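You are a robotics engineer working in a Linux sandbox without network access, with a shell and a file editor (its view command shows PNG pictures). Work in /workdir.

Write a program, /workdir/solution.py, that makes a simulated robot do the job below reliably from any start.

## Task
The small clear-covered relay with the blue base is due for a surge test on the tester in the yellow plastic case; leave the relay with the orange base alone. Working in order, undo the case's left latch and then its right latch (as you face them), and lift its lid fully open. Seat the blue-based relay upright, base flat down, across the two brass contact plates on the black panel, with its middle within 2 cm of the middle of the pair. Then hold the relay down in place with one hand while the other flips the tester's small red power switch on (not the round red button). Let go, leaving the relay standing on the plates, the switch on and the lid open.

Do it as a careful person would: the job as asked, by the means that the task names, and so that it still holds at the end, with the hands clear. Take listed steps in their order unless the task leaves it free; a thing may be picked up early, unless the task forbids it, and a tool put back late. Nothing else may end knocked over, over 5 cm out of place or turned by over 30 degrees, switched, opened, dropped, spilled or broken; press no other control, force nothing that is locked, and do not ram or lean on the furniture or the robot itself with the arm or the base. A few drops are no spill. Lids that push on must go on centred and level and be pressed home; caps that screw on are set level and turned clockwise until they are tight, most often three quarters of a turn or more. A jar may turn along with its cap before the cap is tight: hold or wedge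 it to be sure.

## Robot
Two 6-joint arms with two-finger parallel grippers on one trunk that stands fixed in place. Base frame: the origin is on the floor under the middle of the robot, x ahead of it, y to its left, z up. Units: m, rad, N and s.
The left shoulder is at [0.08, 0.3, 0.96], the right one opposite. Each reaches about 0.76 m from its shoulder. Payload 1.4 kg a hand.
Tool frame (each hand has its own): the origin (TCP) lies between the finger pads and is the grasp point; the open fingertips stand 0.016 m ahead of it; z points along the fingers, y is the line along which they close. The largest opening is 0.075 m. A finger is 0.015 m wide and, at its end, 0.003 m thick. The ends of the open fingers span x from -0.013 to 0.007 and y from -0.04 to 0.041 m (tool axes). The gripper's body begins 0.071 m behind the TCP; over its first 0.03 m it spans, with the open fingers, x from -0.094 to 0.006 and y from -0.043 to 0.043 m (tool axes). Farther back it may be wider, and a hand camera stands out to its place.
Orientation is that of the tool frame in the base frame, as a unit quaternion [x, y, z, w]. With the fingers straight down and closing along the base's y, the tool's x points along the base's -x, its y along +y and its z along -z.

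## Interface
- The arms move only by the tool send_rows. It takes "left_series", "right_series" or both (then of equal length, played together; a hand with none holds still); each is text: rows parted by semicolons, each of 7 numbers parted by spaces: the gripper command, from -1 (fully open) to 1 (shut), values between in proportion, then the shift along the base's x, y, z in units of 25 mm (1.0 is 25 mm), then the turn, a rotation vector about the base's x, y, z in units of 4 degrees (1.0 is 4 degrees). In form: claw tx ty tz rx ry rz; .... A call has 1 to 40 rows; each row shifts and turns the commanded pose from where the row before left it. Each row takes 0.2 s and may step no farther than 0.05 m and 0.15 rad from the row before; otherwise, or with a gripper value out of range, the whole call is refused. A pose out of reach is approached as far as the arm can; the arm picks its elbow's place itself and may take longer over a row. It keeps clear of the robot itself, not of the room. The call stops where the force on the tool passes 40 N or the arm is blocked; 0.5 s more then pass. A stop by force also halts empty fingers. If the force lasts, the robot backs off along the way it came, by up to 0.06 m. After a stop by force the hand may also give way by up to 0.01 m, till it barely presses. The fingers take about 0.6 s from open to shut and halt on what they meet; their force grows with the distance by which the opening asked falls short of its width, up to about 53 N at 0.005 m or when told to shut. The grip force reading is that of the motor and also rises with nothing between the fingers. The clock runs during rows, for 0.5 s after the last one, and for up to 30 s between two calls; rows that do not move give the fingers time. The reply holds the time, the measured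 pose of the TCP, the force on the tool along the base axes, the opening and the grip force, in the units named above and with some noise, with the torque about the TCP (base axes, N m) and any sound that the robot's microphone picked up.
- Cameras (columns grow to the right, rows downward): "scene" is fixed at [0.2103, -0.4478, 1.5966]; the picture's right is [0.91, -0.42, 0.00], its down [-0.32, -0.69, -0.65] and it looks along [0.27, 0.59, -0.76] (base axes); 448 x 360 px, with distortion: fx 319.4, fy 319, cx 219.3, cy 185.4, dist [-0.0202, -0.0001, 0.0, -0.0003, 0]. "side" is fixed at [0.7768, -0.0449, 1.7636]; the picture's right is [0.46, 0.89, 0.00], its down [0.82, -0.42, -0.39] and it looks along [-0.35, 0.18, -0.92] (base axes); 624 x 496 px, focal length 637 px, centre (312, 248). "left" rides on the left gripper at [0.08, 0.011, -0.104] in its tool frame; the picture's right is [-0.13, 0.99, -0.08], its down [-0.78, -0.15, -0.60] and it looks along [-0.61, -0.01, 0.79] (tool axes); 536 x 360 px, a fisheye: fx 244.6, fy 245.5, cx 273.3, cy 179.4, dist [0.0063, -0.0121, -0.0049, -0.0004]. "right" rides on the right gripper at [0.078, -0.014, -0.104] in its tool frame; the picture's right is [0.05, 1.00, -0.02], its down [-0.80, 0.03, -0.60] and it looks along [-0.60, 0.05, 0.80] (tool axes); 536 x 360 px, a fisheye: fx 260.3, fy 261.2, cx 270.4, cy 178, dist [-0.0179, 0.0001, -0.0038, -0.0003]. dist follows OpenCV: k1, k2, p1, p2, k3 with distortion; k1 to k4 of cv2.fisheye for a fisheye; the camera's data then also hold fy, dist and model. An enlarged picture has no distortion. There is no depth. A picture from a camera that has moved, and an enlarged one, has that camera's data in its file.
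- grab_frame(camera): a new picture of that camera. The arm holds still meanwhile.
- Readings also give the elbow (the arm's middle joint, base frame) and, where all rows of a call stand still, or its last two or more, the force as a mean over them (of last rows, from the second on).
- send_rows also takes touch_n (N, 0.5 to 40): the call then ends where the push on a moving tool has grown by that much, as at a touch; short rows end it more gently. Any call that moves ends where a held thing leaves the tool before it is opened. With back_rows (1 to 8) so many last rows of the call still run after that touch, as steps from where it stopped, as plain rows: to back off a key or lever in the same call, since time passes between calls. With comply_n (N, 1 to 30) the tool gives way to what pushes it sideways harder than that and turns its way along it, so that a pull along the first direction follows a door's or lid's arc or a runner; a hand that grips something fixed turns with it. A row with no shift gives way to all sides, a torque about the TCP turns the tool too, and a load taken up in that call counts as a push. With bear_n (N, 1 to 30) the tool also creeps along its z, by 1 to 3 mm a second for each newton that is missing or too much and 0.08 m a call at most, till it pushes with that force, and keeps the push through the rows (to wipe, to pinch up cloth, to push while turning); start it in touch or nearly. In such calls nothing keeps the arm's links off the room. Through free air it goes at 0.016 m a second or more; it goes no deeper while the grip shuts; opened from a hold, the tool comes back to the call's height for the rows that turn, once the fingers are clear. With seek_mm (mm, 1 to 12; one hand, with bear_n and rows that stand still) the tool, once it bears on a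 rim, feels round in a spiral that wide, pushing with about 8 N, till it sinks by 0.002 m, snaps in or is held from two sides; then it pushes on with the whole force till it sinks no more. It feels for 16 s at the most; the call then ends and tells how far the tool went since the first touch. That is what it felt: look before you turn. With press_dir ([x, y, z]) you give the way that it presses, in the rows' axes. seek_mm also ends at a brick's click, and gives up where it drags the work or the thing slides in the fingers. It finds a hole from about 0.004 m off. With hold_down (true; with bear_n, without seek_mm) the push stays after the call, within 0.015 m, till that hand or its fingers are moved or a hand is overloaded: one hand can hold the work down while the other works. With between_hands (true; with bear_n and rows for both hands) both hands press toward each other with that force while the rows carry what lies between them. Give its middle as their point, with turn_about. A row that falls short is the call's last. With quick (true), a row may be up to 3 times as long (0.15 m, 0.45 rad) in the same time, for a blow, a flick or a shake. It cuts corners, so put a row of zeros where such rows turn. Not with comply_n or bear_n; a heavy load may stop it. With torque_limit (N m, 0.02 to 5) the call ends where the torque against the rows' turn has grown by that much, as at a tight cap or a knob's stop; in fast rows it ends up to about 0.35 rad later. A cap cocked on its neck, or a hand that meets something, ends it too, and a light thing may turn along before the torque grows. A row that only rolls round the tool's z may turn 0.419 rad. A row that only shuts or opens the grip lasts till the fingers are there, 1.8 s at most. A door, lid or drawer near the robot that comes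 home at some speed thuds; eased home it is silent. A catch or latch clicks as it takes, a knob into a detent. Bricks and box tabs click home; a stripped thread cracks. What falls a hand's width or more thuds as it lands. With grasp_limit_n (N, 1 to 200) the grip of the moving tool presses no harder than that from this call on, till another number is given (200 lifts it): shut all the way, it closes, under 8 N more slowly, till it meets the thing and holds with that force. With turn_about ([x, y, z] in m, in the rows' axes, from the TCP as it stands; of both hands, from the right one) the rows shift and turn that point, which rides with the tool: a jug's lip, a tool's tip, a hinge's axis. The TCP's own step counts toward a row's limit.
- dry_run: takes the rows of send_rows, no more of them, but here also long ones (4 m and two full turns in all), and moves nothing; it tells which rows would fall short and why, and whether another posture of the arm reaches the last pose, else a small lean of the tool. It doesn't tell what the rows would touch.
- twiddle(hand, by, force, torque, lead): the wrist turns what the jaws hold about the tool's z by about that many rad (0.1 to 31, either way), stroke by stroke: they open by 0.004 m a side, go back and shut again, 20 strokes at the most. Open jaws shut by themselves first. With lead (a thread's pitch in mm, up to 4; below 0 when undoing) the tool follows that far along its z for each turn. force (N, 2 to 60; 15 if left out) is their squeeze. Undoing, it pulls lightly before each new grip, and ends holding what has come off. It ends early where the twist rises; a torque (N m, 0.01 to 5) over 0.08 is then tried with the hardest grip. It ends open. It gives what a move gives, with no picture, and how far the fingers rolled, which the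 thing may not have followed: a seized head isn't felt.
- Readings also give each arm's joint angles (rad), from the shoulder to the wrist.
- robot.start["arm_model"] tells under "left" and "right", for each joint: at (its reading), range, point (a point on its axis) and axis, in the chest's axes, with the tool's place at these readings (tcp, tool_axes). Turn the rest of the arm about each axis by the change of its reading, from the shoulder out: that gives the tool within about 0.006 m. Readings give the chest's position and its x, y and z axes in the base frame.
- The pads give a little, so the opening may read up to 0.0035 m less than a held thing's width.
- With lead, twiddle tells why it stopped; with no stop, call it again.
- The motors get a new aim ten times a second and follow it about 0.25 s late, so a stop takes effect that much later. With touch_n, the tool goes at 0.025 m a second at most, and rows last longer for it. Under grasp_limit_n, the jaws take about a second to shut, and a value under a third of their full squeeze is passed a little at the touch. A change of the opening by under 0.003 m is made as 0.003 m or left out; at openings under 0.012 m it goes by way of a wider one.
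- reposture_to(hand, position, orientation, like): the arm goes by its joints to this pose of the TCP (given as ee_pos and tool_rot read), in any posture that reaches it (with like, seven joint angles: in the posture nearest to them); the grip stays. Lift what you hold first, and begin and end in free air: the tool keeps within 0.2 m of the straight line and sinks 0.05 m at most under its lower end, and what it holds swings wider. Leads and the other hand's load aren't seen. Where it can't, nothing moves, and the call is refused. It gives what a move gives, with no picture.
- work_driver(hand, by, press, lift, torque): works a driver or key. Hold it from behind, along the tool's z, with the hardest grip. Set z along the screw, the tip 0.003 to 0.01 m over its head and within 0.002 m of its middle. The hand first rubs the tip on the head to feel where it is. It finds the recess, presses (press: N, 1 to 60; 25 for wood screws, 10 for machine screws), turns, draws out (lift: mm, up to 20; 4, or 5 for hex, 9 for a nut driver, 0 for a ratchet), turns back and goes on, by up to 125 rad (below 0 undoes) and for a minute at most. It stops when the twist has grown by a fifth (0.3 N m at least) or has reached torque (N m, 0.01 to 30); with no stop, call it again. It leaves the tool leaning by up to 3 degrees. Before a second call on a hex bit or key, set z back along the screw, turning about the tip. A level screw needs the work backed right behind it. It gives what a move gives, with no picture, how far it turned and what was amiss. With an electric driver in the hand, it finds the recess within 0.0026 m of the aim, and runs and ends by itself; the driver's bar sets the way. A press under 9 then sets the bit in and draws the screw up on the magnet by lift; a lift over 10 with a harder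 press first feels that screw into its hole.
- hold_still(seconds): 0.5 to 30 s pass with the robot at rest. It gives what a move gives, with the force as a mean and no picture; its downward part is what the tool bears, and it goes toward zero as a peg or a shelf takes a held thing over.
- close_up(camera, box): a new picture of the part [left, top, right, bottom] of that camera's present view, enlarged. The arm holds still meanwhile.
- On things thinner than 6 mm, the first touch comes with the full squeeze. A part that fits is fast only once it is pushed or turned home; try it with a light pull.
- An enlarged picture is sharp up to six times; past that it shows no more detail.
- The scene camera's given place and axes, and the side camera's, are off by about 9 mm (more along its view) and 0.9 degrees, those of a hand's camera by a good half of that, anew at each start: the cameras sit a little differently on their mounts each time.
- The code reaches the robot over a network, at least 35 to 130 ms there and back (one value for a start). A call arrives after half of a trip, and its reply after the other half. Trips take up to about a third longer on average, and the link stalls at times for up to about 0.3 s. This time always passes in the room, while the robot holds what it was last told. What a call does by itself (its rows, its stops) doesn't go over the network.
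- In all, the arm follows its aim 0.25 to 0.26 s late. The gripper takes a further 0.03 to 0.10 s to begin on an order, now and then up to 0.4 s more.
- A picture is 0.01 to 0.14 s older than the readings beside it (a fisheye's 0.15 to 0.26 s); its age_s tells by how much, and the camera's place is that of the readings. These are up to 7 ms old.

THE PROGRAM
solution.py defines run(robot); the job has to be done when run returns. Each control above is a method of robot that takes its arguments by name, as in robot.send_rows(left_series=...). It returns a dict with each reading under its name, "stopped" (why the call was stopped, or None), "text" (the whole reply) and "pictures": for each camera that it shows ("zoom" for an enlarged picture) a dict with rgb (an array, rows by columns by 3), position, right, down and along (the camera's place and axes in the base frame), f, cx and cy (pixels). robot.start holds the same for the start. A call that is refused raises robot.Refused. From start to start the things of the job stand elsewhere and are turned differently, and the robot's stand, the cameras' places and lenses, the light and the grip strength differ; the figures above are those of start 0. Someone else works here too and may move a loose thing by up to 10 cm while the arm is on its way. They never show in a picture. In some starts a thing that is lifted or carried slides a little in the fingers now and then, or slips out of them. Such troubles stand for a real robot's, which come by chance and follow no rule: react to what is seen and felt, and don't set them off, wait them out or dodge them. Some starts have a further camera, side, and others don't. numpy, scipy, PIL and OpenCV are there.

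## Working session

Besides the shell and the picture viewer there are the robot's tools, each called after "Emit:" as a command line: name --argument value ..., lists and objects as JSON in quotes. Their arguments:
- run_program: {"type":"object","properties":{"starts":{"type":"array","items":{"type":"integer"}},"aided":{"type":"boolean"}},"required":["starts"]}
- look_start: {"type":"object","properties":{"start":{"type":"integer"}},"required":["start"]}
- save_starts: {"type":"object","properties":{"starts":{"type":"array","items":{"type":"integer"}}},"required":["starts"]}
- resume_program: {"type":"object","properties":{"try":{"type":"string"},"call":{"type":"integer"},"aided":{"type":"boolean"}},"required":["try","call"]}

Start 0 reads:
t: 0.0
left_ee_pos: [0.3924, 0.2984, 0.8906]
left_tool_rot: [0.003, 1.0, -0.004, -0.011]
left_force: [0.1, 0.2, -0.3]
left_wrist_torque: [-0.04, -0.02, 0.0]
left_opening: 0.0749
left_gripper_force: 0.0
left_joint angles: [0.002, 0.463, 0.0, 1.613, 1.086, 1.562, -0.005]
left_elbow: [0.198, 0.2999, 1.1961]
right_ee_pos: [0.3973, -0.2994, 0.884]
right_tool_rot: [-0.006, 1.0, -0.003, 0.001]
right_force: [1.1, 0.3, 0.0]
right_wrist_torque: [-0.04, 0.0, 0.03]
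right_opening: 0.0749
right_gripper_force: 0.1
right_joint angles: [0.005, 0.468, 0.0, 1.63, 1.044, 1.578, -0.005]
right_elbow: [0.1989, -0.2991, 1.1958]
chest position: [-0.0, -0.0001, 0.96]
chest axes: [[1.0, 0.0, 0.0], [0.0, 1.0, 0.0], [0.0, 0.0, 1.0]]
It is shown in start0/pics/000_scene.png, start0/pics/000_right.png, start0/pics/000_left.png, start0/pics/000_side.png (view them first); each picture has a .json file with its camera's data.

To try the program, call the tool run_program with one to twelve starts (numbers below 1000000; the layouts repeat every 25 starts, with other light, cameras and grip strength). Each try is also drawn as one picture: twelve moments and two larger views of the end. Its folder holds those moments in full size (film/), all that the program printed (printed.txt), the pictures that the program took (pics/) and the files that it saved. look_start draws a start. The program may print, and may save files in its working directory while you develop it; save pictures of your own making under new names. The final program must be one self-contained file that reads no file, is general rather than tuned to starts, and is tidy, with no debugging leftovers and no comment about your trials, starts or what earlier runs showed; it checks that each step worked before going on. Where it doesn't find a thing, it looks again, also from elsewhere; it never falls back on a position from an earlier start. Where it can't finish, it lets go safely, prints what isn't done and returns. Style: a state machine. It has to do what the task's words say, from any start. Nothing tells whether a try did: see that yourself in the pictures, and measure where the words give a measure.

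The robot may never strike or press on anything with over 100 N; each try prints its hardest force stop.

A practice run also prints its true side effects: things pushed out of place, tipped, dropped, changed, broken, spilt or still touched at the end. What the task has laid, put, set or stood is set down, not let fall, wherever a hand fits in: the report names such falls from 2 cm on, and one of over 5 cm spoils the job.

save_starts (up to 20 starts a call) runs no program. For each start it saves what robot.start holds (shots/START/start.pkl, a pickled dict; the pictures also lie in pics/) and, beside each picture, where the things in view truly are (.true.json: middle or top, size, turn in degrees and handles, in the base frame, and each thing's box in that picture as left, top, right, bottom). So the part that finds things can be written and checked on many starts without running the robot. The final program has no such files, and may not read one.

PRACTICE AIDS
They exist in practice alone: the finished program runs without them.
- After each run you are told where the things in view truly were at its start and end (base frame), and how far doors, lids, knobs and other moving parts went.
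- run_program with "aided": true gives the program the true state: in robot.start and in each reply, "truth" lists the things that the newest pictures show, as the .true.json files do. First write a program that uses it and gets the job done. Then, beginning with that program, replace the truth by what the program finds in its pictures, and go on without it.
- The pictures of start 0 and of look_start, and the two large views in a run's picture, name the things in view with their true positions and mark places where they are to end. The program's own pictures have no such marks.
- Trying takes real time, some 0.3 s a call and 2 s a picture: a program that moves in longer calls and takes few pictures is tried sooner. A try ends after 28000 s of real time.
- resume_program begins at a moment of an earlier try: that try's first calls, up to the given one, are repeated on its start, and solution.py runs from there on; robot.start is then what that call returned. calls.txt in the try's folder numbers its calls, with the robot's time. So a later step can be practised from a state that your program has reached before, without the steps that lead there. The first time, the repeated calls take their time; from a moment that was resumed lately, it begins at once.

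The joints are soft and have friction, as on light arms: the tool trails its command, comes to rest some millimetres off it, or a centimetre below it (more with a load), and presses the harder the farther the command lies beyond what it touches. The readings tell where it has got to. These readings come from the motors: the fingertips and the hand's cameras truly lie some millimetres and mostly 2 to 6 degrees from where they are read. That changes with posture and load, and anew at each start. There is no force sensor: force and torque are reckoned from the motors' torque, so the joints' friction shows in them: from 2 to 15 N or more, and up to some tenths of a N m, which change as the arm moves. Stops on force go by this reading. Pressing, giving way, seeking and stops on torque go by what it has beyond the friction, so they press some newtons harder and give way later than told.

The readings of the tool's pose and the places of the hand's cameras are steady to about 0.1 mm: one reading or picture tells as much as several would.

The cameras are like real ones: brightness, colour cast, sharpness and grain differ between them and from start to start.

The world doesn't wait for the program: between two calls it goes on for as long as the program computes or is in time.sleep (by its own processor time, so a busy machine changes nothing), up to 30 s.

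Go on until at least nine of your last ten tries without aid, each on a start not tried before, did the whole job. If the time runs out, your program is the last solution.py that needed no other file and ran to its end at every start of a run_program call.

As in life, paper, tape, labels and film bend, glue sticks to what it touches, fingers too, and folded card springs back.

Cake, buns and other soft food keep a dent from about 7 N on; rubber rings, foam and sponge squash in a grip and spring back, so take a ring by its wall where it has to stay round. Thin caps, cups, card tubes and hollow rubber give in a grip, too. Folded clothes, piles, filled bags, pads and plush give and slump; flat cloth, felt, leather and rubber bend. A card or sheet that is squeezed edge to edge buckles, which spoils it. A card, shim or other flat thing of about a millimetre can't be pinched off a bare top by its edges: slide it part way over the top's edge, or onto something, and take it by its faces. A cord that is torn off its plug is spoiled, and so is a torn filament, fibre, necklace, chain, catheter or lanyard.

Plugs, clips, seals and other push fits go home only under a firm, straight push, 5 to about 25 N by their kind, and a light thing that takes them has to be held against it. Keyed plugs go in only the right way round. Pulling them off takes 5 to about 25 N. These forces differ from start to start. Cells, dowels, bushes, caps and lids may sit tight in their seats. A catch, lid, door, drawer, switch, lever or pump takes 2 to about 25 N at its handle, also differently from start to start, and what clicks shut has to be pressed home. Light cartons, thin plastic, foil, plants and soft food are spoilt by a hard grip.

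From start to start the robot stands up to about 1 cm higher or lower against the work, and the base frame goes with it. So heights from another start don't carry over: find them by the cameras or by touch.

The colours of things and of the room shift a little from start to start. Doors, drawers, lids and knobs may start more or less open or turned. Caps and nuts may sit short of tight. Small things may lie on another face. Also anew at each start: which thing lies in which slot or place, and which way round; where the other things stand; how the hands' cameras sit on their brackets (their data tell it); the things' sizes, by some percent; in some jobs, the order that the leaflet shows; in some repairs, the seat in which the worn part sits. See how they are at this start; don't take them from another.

```bash
cd /workdir; ls -laR . | head -60; cat start0/pics/*.json; nproc; free -g; python3 -c "import cv2, scipy, numpy; print(cv2.__version__, scipy.__version__, numpy.__version__)"; pip list 2>/dev/null
```

```text
.:
total 16
drwxr-xr-x  4 agent agent 4096 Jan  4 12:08 .
drwxr-xr-x 22 root  root  4096 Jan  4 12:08 ..
drwxr-xr-x  2 agent agent 4096 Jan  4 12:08 pics
drwxr-xr-x  3 agent agent 4096 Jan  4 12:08 start0

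./pics:
total 8
drwxr-xr-x 2 agent agent 4096 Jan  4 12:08 .
drwxr-xr-x 4 agent agent 4096 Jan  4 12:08 ..

./start0:
total 12
drwxr-xr-x 3 agent agent 4096 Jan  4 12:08 .
drwxr-xr-x 4 agent agent 4096 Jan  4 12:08 ..
drwxr-xr-x 2 agent agent 4096 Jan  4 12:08 pics

./start0/pics:
total 1252
drwxr-xr-x 2 agent agent   4096 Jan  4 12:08 .
drwxr-xr-x 3 agent agent   4096 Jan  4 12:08 ..
-rw-r--r-- 1 agent agent    277 Jan  1  1970 000_left.json
-rw-r--r-- 1 agent agent 249537 Jan  1  1970 000_left.png
-rw-r--r-- 1 agent agent    275 Jan  1  1970 000_right.json
-rw-r--r-- 1 agent agent 296382 Jan  1  1970 000_right.png
-rw-r--r-- 1 agent agent    274 Jan  1  1970 000_scene.json
-rw-r--r-- 1 agent agent 276827 Jan  1  1970 000_scene.png
-rw-r--r-- 1 agent agent    198 Jan  1  1970 000_side.json
-rw-r--r-- 1 agent agent 427462 Jan  1  1970 000_side.png
{"position": [0.3141, 0.3099, 0.9963], "right": [0.1372, 0.9878, 0.0732], "down": [0.7937, -0.1539, 0.5885], "along": [0.5926, -0.0226, -0.8052], "f": 244.6, "cx": 273.3, "cy": 179.4, "fy": 245.5, "dist": [0.0063, -0.0121, -0.0049, -0.0004], "model": "fisheye", "age_s": 0.193}{"position": [0.3191, -0.3137, 0.9884], "right": [-0.0597, 0.9981, 0.0149], "down": [0.7955, 0.0385, 0.6047], "along": [0.603, 0.048, -0.7964], "f": 260.3, "cx": 270.4, "cy": 178.0, "fy": 261.2, "dist": [-0.0179, 0.0001, -0.0038, -0.0003], "model": "fisheye", "age_s": 0.238}{"position": [0.2103, -0.4478, 1.5966], "right": [0.9068, -0.4216, 0.0], "down": [-0.3212, -0.6909, -0.6476], "along": [0.273, 0.5873, -0.762], "f": 319.4, "cx": 219.3, "cy": 185.4, "fy": 319.0, "dist": [-0.0202, -0.0001, 0.0, -0.0003, 0], "model": "radial", "age_s": 0.076}{"position": [0.7768, -0.0449, 1.7636], "right": [0.4567, 0.8896, 0.0], "down": [0.8178, -0.4199, -0.3937], "along":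 [-0.3502, 0.1798, -0.9192], "f": 637.3, "cx": 312.0, "cy": 248.0, "age_s": 0.046}2
               total        used        free      shared  buff/cache   available
Mem:               3           0           3           0           0           3
Swap:              0           0           0
4.12.0 1.16.1 2.3.5
```

View /workdir/start0/pics/000_scene.png

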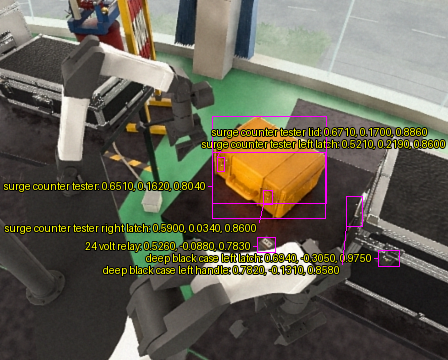

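View /workdir/start0/pics/000_side.png

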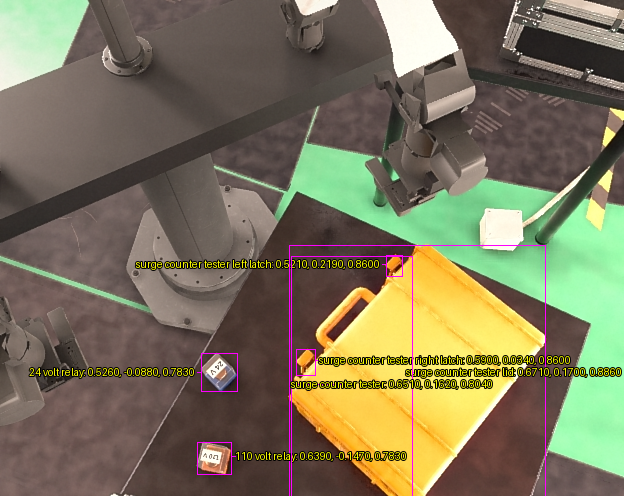

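View /workdir/start0/pics/000_left.png

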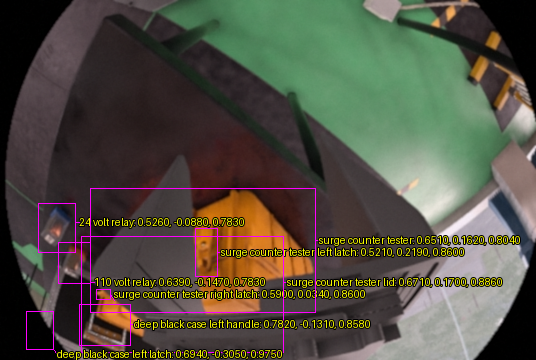

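View /workdir/start0/pics/000_right.png

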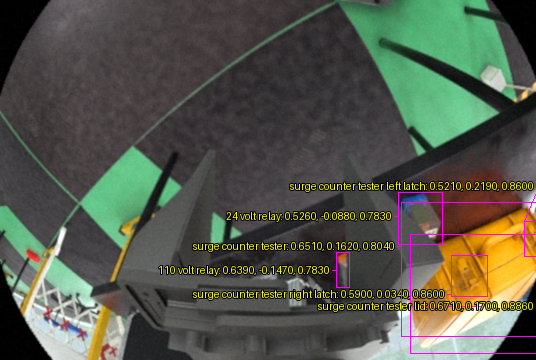

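Emit:
save_starts --starts '[0,1,2,3,4,5,6,7,8,9,10,11,12,13,14,15,16,17,18,19]'

```text
shots/0: start.pkl, pics/000_scene.true.json, pics/000_right.true.json, pics/000_left.true.json, pics/000_side.true.json
shots/1: start.pkl, pics/000_scene.true.json, pics/000_right.true.json, pics/000_left.true.json, pics/000_side.true.json
shots/2: start.pkl, pics/000_scene.true.json, pics/000_right.true.json, pics/000_left.true.json, pics/000_side.true.json
shots/3: start.pkl, pics/000_scene.true.json, pics/000_right.true.json, pics/000_left.true.json, pics/000_side.true.json
shots/4: start.pkl, pics/000_scene.true.json, pics/000_right.true.json, pics/000_left.true.json, pics/000_side.true.json
shots/5: start.pkl, pics/000_scene.true.json, pics/000_right.true.json, pics/000_left.true.json, pics/000_side.true.json
shots/6: start.pkl, pics/000_scene.true.json, pics/000_right.true.json, pics/000_left.true.json, pics/000_side.true.json
shots/7: start.pkl, pics/000_scene.true.json, pics/000_right.true.json, pics/000_left.true.json, pics/000_side.true.json
shots/8: start.pkl, pics/000_scene.true.json, pics/000_right.true.json, pics/000_left.true.json, pics/000_side.true.json
shots/9: start.pkl, pics/000_scene.true.json, pics/000_right.true.json, pics/000_left.true.json, pics/000_side.true.json
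shots/10: start.pkl, pics/000_scene.true.json, pics/000_right.true.json, pics/000_left.true.json, pics/000_side.true.json
shots/11: start.pkl, pics/000_scene.true.json, pics/000_right.true.json, pics/000_left.true.json, pics/000_side.true.json
shots/12: start.pkl, pics/000_scene.true.json, pics/000_right.true.json, pics/000_left.true.json, pics/000_side.true.json
shots/13: start.pkl, pics/000_scene.true.json, pics/000_right.true.json, pics/000_left.true.json, pics/000_side.true.json
shots/14: start.pkl, pics/000_scene.true.json, pics/000_right.true.json, pics/000_left.true.json, pics/000_side.true.json
shots/15: start.pkl, pics/000_scene.true.json, pics/000_right.true.json, pics/000_left.true.json, pics/000_side.true.json
shots/16: start.pkl, pics/000_scene.true.json, pics/000_right.true.json, pics/000_left.true.json, pics/000_side.true.json
shots/17: start.pkl, pics/000_scene.true.json, pics/000_right.true.json, pics/000_left.true.json, pics/000_side.true.json
shots/18: start.pkl, pics/000_scene.true.json, pics/000_right.true.json, pics/000_left.true.json, pics/000_side.true.json
shots/19: start.pkl, pics/000_scene.true.json, pics/000_right.true.json, pics/000_left.true.json, pics/000_side.true.json
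```

Emit:
save_starts --starts '[20,21,22,23,24,25,26,27,28,29,30,31,32,33,34,35,36,37,38,39]'

```text
shots/20: start.pkl, pics/000_scene.true.json, pics/000_right.true.json, pics/000_left.true.json, pics/000_side.true.json
shots/21: start.pkl, pics/000_scene.true.json, pics/000_right.true.json, pics/000_left.true.json, pics/000_side.true.json
shots/22: start.pkl, pics/000_scene.true.json, pics/000_right.true.json, pics/000_left.true.json, pics/000_side.true.json
shots/23: start.pkl, pics/000_scene.true.json, pics/000_right.true.json, pics/000_left.true.json, pics/000_side.true.json
shots/24: start.pkl, pics/000_scene.true.json, pics/000_right.true.json, pics/000_left.true.json, pics/000_side.true.json
shots/25: start.pkl, pics/000_scene.true.json, pics/000_right.true.json, pics/000_left.true.json, pics/000_side.true.json
shots/26: start.pkl, pics/000_scene.true.json, pics/000_right.true.json, pics/000_left.true.json, pics/000_side.true.json
shots/27: start.pkl, pics/000_scene.true.json, pics/000_right.true.json, pics/000_left.true.json, pics/000_side.true.json
shots/28: start.pkl, pics/000_scene.true.json, pics/000_right.true.json, pics/000_left.true.json, pics/000_side.true.json
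shots/29: start.pkl, pics/000_scene.true.json, pics/000_right.true.json, pics/000_left.true.json, pics/000_side.true.json
shots/30: start.pkl, pics/000_scene.true.json, pics/000_right.true.json, pics/000_left.true.json, pics/000_side.true.json
shots/31: start.pkl, pics/000_scene.true.json, pics/000_right.true.json, pics/000_left.true.json, pics/000_side.true.json
shots/32: start.pkl, pics/000_scene.true.json, pics/000_right.true.json, pics/000_left.true.json, pics/000_side.true.json
shots/33: start.pkl, pics/000_scene.true.json, pics/000_right.true.json, pics/000_left.true.json, pics/000_side.true.json
shots/34: start.pkl, pics/000_scene.true.json, pics/000_right.true.json, pics/000_left.true.json, pics/000_side.true.json
shots/35: start.pkl, pics/000_scene.true.json, pics/000_right.true.json, pics/000_left.true.json, pics/000_side.true.json
shots/36: start.pkl, pics/000_scene.true.json, pics/000_right.true.json, pics/000_left.true.json, pics/000_side.true.json
shots/37: start.pkl, pics/000_scene.true.json, pics/000_right.true.json, pics/000_left.true.json, pics/000_side.true.json
shots/38: start.pkl, pics/000_scene.true.json, pics/000_right.true.json, pics/000_left.true.json, pics/000_side.true.json
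shots/39: start.pkl, pics/000_scene.true.json, pics/000_right.true.json, pics/000_left.true.json, pics/000_side.true.json
```

```bash
cd /workdir; ls shots/0 shots/0/pics; cat shots/0/pics/000_scene.true.json; echo; cat shots/0/pics/000_side.true.json; python3 -c "
import pickle
d=pickle.load(open('shots/0/start.pkl','rb'))
for k,v in d.items():
    if k=='pictures':
        for c,p in v.items(): print(c,{a:(b if a!='rgb' else b.shape) for a,b in p.items()})
    else: print(k,repr(v))
"
```

```text
shots/0:
pics
start.pkl

shots/0/pics:
000_left.json
000_left.png
000_left.true.json
000_right.json
000_right.png
000_right.true.json
000_scene.json
000_scene.png
000_scene.true.json
000_side.json
000_side.png
000_side.true.json
{"time_s": 0.0, "things": [{"name": "surge counter tester left latch", "centre": [0.521, 0.219, 0.86], "handles": [[0.515, 0.217, 0.872]], "moves": "turns", "axis": [0.35, -0.94, 0.0], "pivot": [0.522, 0.22, 0.822], "now": 0.0, "shut_open": [0.0, 168.0], "box": [217, 157, 224, 171]}, {"name": "surge counter tester right latch", "centre": [0.59, 0.034, 0.86], "handles": [[0.584, 0.031, 0.872]], "moves": "turns", "axis": [0.35, -0.94, 0.0], "pivot": [0.592, 0.034, 0.822], "now": 0.0, "shut_open": [0.0, 168.0], "box": [263, 190, 272, 204]}, {"name": "surge counter tester lid", "centre": [0.671, 0.17, 0.886], "handles": [[0.568, 0.131, 0.876]], "moves": "turns", "axis": [-0.35, 0.94, 0.0], "pivot": [0.777, 0.209, 0.854], "now": -0.0, "shut_open": [0.0, 105.0], "box": [212, 116, 326, 203]}, {"name": "24 volt relay", "centre": [0.526, -0.088, 0.783], "size": [0.036, 0.036, 0.058], "yaw": -70.0, "tilt": 0, "foot_top_z": [0.754, 0.812], "box": [257, 237, 275, 252]}, {"name": "110 volt relay", "centre": [0.639, -0.147, 0.783], "size": [0.036, 0.036, 0.058], "yaw":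 -128.0, "tilt": 0, "foot_top_z": [0.754, 0.812]}, {"name": "deep black case left latch", "centre": [0.694, -0.305, 0.975], "handles": [[0.689, -0.309, 0.987]], "moves": "turns", "axis": [0.59, -0.81, 0.0], "pivot": [0.695, -0.304, 0.937], "now": 0.0, "shut_open": [0.0, 168.0], "box": [378, 250, 399, 266]}, {"name": "surge counter tester", "centre": [0.651, 0.162, 0.804], "size": [0.3, 0.264, 0.1], "yaw": -70.0, "tilt": 0, "foot_top_z": [0.754, 0.854], "handles": [[0.535, 0.119, 0.816]], "box": [212, 152, 325, 218]}, {"name": "deep black case left handle", "centre": [0.782, -0.131, 0.858], "handles": [[0.781, -0.131, 0.854]], "moves": "turns", "axis": [0.81, 0.59, 0.0], "pivot": [0.784, -0.134, 0.904], "now": -0.0, "shut_open": [0.0, 90.0], "box": [346, 196, 362, 226]}]}
{"time_s": 0.0, "things": [{"name": "surge counter tester left latch", "centre": [0.521, 0.219, 0.86], "handles": [[0.515, 0.217, 0.872]], "moves": "turns", "axis": [0.35, -0.94, 0.0], "pivot": [0.522, 0.22, 0.822], "now": 0.0, "shut_open": [0.0, 168.0], "box": [386, 255, 402, 276]}, {"name": "surge counter tester right latch", "centre": [0.59, 0.034, 0.86], "handles": [[0.584, 0.031, 0.872]], "moves": "turns", "axis": [0.35, -0.94, 0.0], "pivot": [0.592, 0.034, 0.822], "now": 0.0, "shut_open": [0.0, 168.0], "box": [296, 349, 315, 375]}, {"name": "surge counter tester lid", "centre": [0.671, 0.17, 0.886], "handles": [[0.568, 0.131, 0.876]], "moves": "turns", "axis": [-0.35, 0.94, 0.0], "pivot": [0.777, 0.209, 0.854], "now": -0.0, "shut_open": [0.0, 105.0], "box": [289, 245, 545, 496]}, {"name": "24 volt relay", "centre": [0.526, -0.088, 0.783], "size": [0.036, 0.036, 0.058], "yaw": -70.0, "tilt": 0, "foot_top_z": [0.754, 0.812], "box": [201, 353, 237, 391]}, {"name": "110 volt relay", "centre": [0.639, -0.147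, 0.783], "size": [0.036, 0.036, 0.058], "yaw": -128.0, "tilt": 0, "foot_top_z": [0.754, 0.812], "box": [197, 442, 231, 474]}, {"name": "deep black case left latch", "centre": [0.694, -0.305, 0.975], "handles": [[0.689, -0.309, 0.987]], "moves": "turns", "axis": [0.59, -0.81, 0.0], "pivot": [0.695, -0.304, 0.937], "now": 0.0, "shut_open": [0.0, 168.0]}, {"name": "surge counter tester", "centre": [0.651, 0.162, 0.804], "size": [0.3, 0.264, 0.1], "yaw": -70.0, "tilt": 0, "foot_top_z": [0.754, 0.854], "handles": [[0.535, 0.119, 0.816]], "box": [291, 256, 412, 496]}, {"name": "deep black case left handle", "centre": [0.782, -0.131, 0.858], "handles": [[0.781, -0.131, 0.854]], "moves": "turns", "axis": [0.81, 0.59, 0.0], "pivot": [0.784, -0.134, 0.904], "now": -0.0, "shut_open": [0.0, 90.0]}]}stopped None
text 't: 0.0\nleft_ee_pos: [0.3924, 0.2984, 0.8906]\nleft_tool_rot: [0.003, 1.0, -0.004, -0.011]\nleft_force: [0.1, 0.2, -0.3]\nleft_wrist_torque: [-0.04, -0.02, 0.0]\nleft_opening: 0.0749\nleft_gripper_force: 0.0\nleft_joint angles: [0.002, 0.463, 0.0, 1.613, 1.086, 1.562, -0.005]\nleft_elbow: [0.198, 0.2999, 1.1961]\nright_ee_pos: [0.3973, -0.2994, 0.884]\nright_tool_rot: [-0.006, 1.0, -0.003, 0.001]\nright_force: [1.1, 0.3, 0.0]\nright_wrist_torque: [-0.04, 0.0, 0.03]\nright_opening: 0.0749\nright_gripper_force: 0.1\nright_joint angles: [0.005, 0.468, 0.0, 1.63, 1.044, 1.578, -0.005]\nright_elbow: [0.1989, -0.2991, 1.1958]\nchest position: [-0.0, -0.0001, 0.96]\nchest axes: [[1.0, 0.0, 0.0], [0.0, 1.0, 0.0], [0.0, 0.0, 1.0]]'
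t 0.0
left_ee_pos [0.3924, 0.2984, 0.8906]
left_tool_rot [0.003, 1.0, -0.004, -0.011]
left_force [0.1, 0.2, -0.3]
left_wrist_torque [-0.04, -0.02, 0.0]
left_opening 0.0749
left_gripper_force 0.0
left_joint angles [0.002, 0.463, 0.0, 1.613, 1.086, 1.562, -0.005]
left_elbow [0.198, 0.2999, 1.1961]
right_ee_pos [0.3973, -0.2994, 0.884]
right_tool_rot [-0.006, 1.0, -0.003, 0.001]
right_force [1.1, 0.3, 0.0]
right_wrist_torque [-0.04, 0.0, 0.03]
right_opening 0.0749
right_gripper_force 0.1
right_joint angles [0.005, 0.468, 0.0, 1.63, 1.044, 1.578, -0.005]
right_elbow [0.1989, -0.2991, 1.1958]
chest position [-0.0, -0.0001, 0.96]
chest axes [[1.0, 0.0, 0.0], [0.0, 1.0, 0.0], [0.0, 0.0, 1.0]]
scene {'position': array([ 0.2103, -0.4478,  1.5966]), 'right': array([ 0.9068, -0.4216,  0.    ]), 'down': array([-0.3212, -0.6909, -0.6476]), 'along': array([ 0.273 ,  0.5873, -0.762 ]), 'f': 319.4, 'cx': 219.3, 'cy': 185.4, 'fy': 319.0, 'dist': array([-0.0202, -0.0001,  0.    , -0.0003,  0.    ]), 'model': 'radial', 'age_s': 0.076, 'rgb': (360, 448, 3)}
right {'position': array([ 0.3191, -0.3137,  0.9884]), 'right': array([-0.0597,  0.9981,  0.0149]), 'down': array([0.7955, 0.0385, 0.6047]), 'along': array([ 0.603 ,  0.048 , -0.7964]), 'f': 260.3, 'cx': 270.4, 'cy': 178.0, 'fy': 261.2, 'dist': array([-0.0179,  0.0001, -0.0038, -0.0003]), 'model': 'fisheye', 'age_s': 0.238, 'rgb': (360, 536, 3)}
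left {'position': array([0.3141, 0.3099, 0.9963]), 'right': array([0.1372, 0.9878, 0.0732]), 'down': array([ 0.7937, -0.1539,  0.5885]), 'along': array([ 0.5926, -0.0226, -0.8052]), 'f': 244.6, 'cx': 273.3, 'cy': 179.4, 'fy': 245.5, 'dist': array([ 0.0063, -0.0121, -0.0049, -0.0004]), 'model': 'fisheye', 'age_s': 0.193, 'rgb': (360, 536, 3)}
side {'position': array([ 0.7768, -0.0449,  1.7636]), 'right': array([0.4567, 0.8896, 0.    ]), 'down': array([ 0.8178, -0.4199, -0.3937]), 'along': array([-0.3502,  0.1798, -0.9192]), 'f': 637.3, 'cx': 312.0, 'cy': 248.0, 'age_s': 0.046, 'rgb': (496, 624, 3)}
arm_model {'left': {'at': [0.00122, 0.46304, 0.0, 1.61321, 1.08629, 1.56224, -0.00506], 'range': [[-2.58309, 3.01942], [-1.53589, 2.05949], [0.0, 0.0], [0.03491, 3.05433], [-1.53589, 1.53589], [0.03491, 3.10669], [-2.05949, 2.05949]], 'point': [[0.06, 0.3, -0.0409], [0.08, 0.3, 0.0], [0.08, 0.3, 0.0], [0.1979, 0.2998, 0.2362], [0.4413, 0.2995, 0.17], [0.4793, 0.2995, 0.0952], [0.439, 0.2993, 0.0608]], 'axis': [[0.0, 0.0, -1.0], [0.0011, 1.0, 0.0], [0.0, 0.0, 0.0], [0.0011, 1.0, 0.0], [0.0011, 1.0, 0.0], [0.9998, -0.0011, -0.0211], [0.0211, 0.0085, 0.9997]], 'slides': [False, False, False, False, False, False, False], 'tcp': [0.3923, 0.2984, -0.0693], 'tool_axes': [[-0.9998, 0.0062, 0.021], [0.006, 0.9999, -0.0086], [-0.0211, -0.0085, -0.9997]]}, 'right': {'at': [0.00611, 0.46722, 0.0, 1.62979, 1.04283, 1.57813, -0.00611], 'range': [[-2.58309, 3.01942], [-1.53589, 2.05949], [0.0, 0.0], [0.03491, 3.05433], [-1.53589, 1.53589], [0.03491, 3.10669], [-2.05949, 2.05949]], 'point': [[0.06, -0.3, -0.0409], [0.08, -0.2999, 0.0], [0.08, -0.2999, 0.0], [0.1989, -0.2991, 0.2357], [0.4409, -0.2977, 0.1645], [0.4805, -0.2974, 0.0906], [0.4411, -0.2979, 0.0552]], 'axis': [[0.0, 0.0, 1.0], [-0.0061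, 1.0, 0.0], [0.0, 0.0, 0.0], [-0.0061, 1.0, 0.0], [-0.0061, 1.0, 0.0], [-1.0, -0.0061, -0.0017], [0.0017, -0.0072, -1.0]], 'slides': [False, False, False, False, False, False, False], 'tcp': [0.3973, -0.2994, -0.0759], 'tool_axes': [[-0.9999, -0.0122, -0.0016], [-0.0122, 0.9999, -0.0073], [0.0017, -0.0072, -1.0]]}}
```

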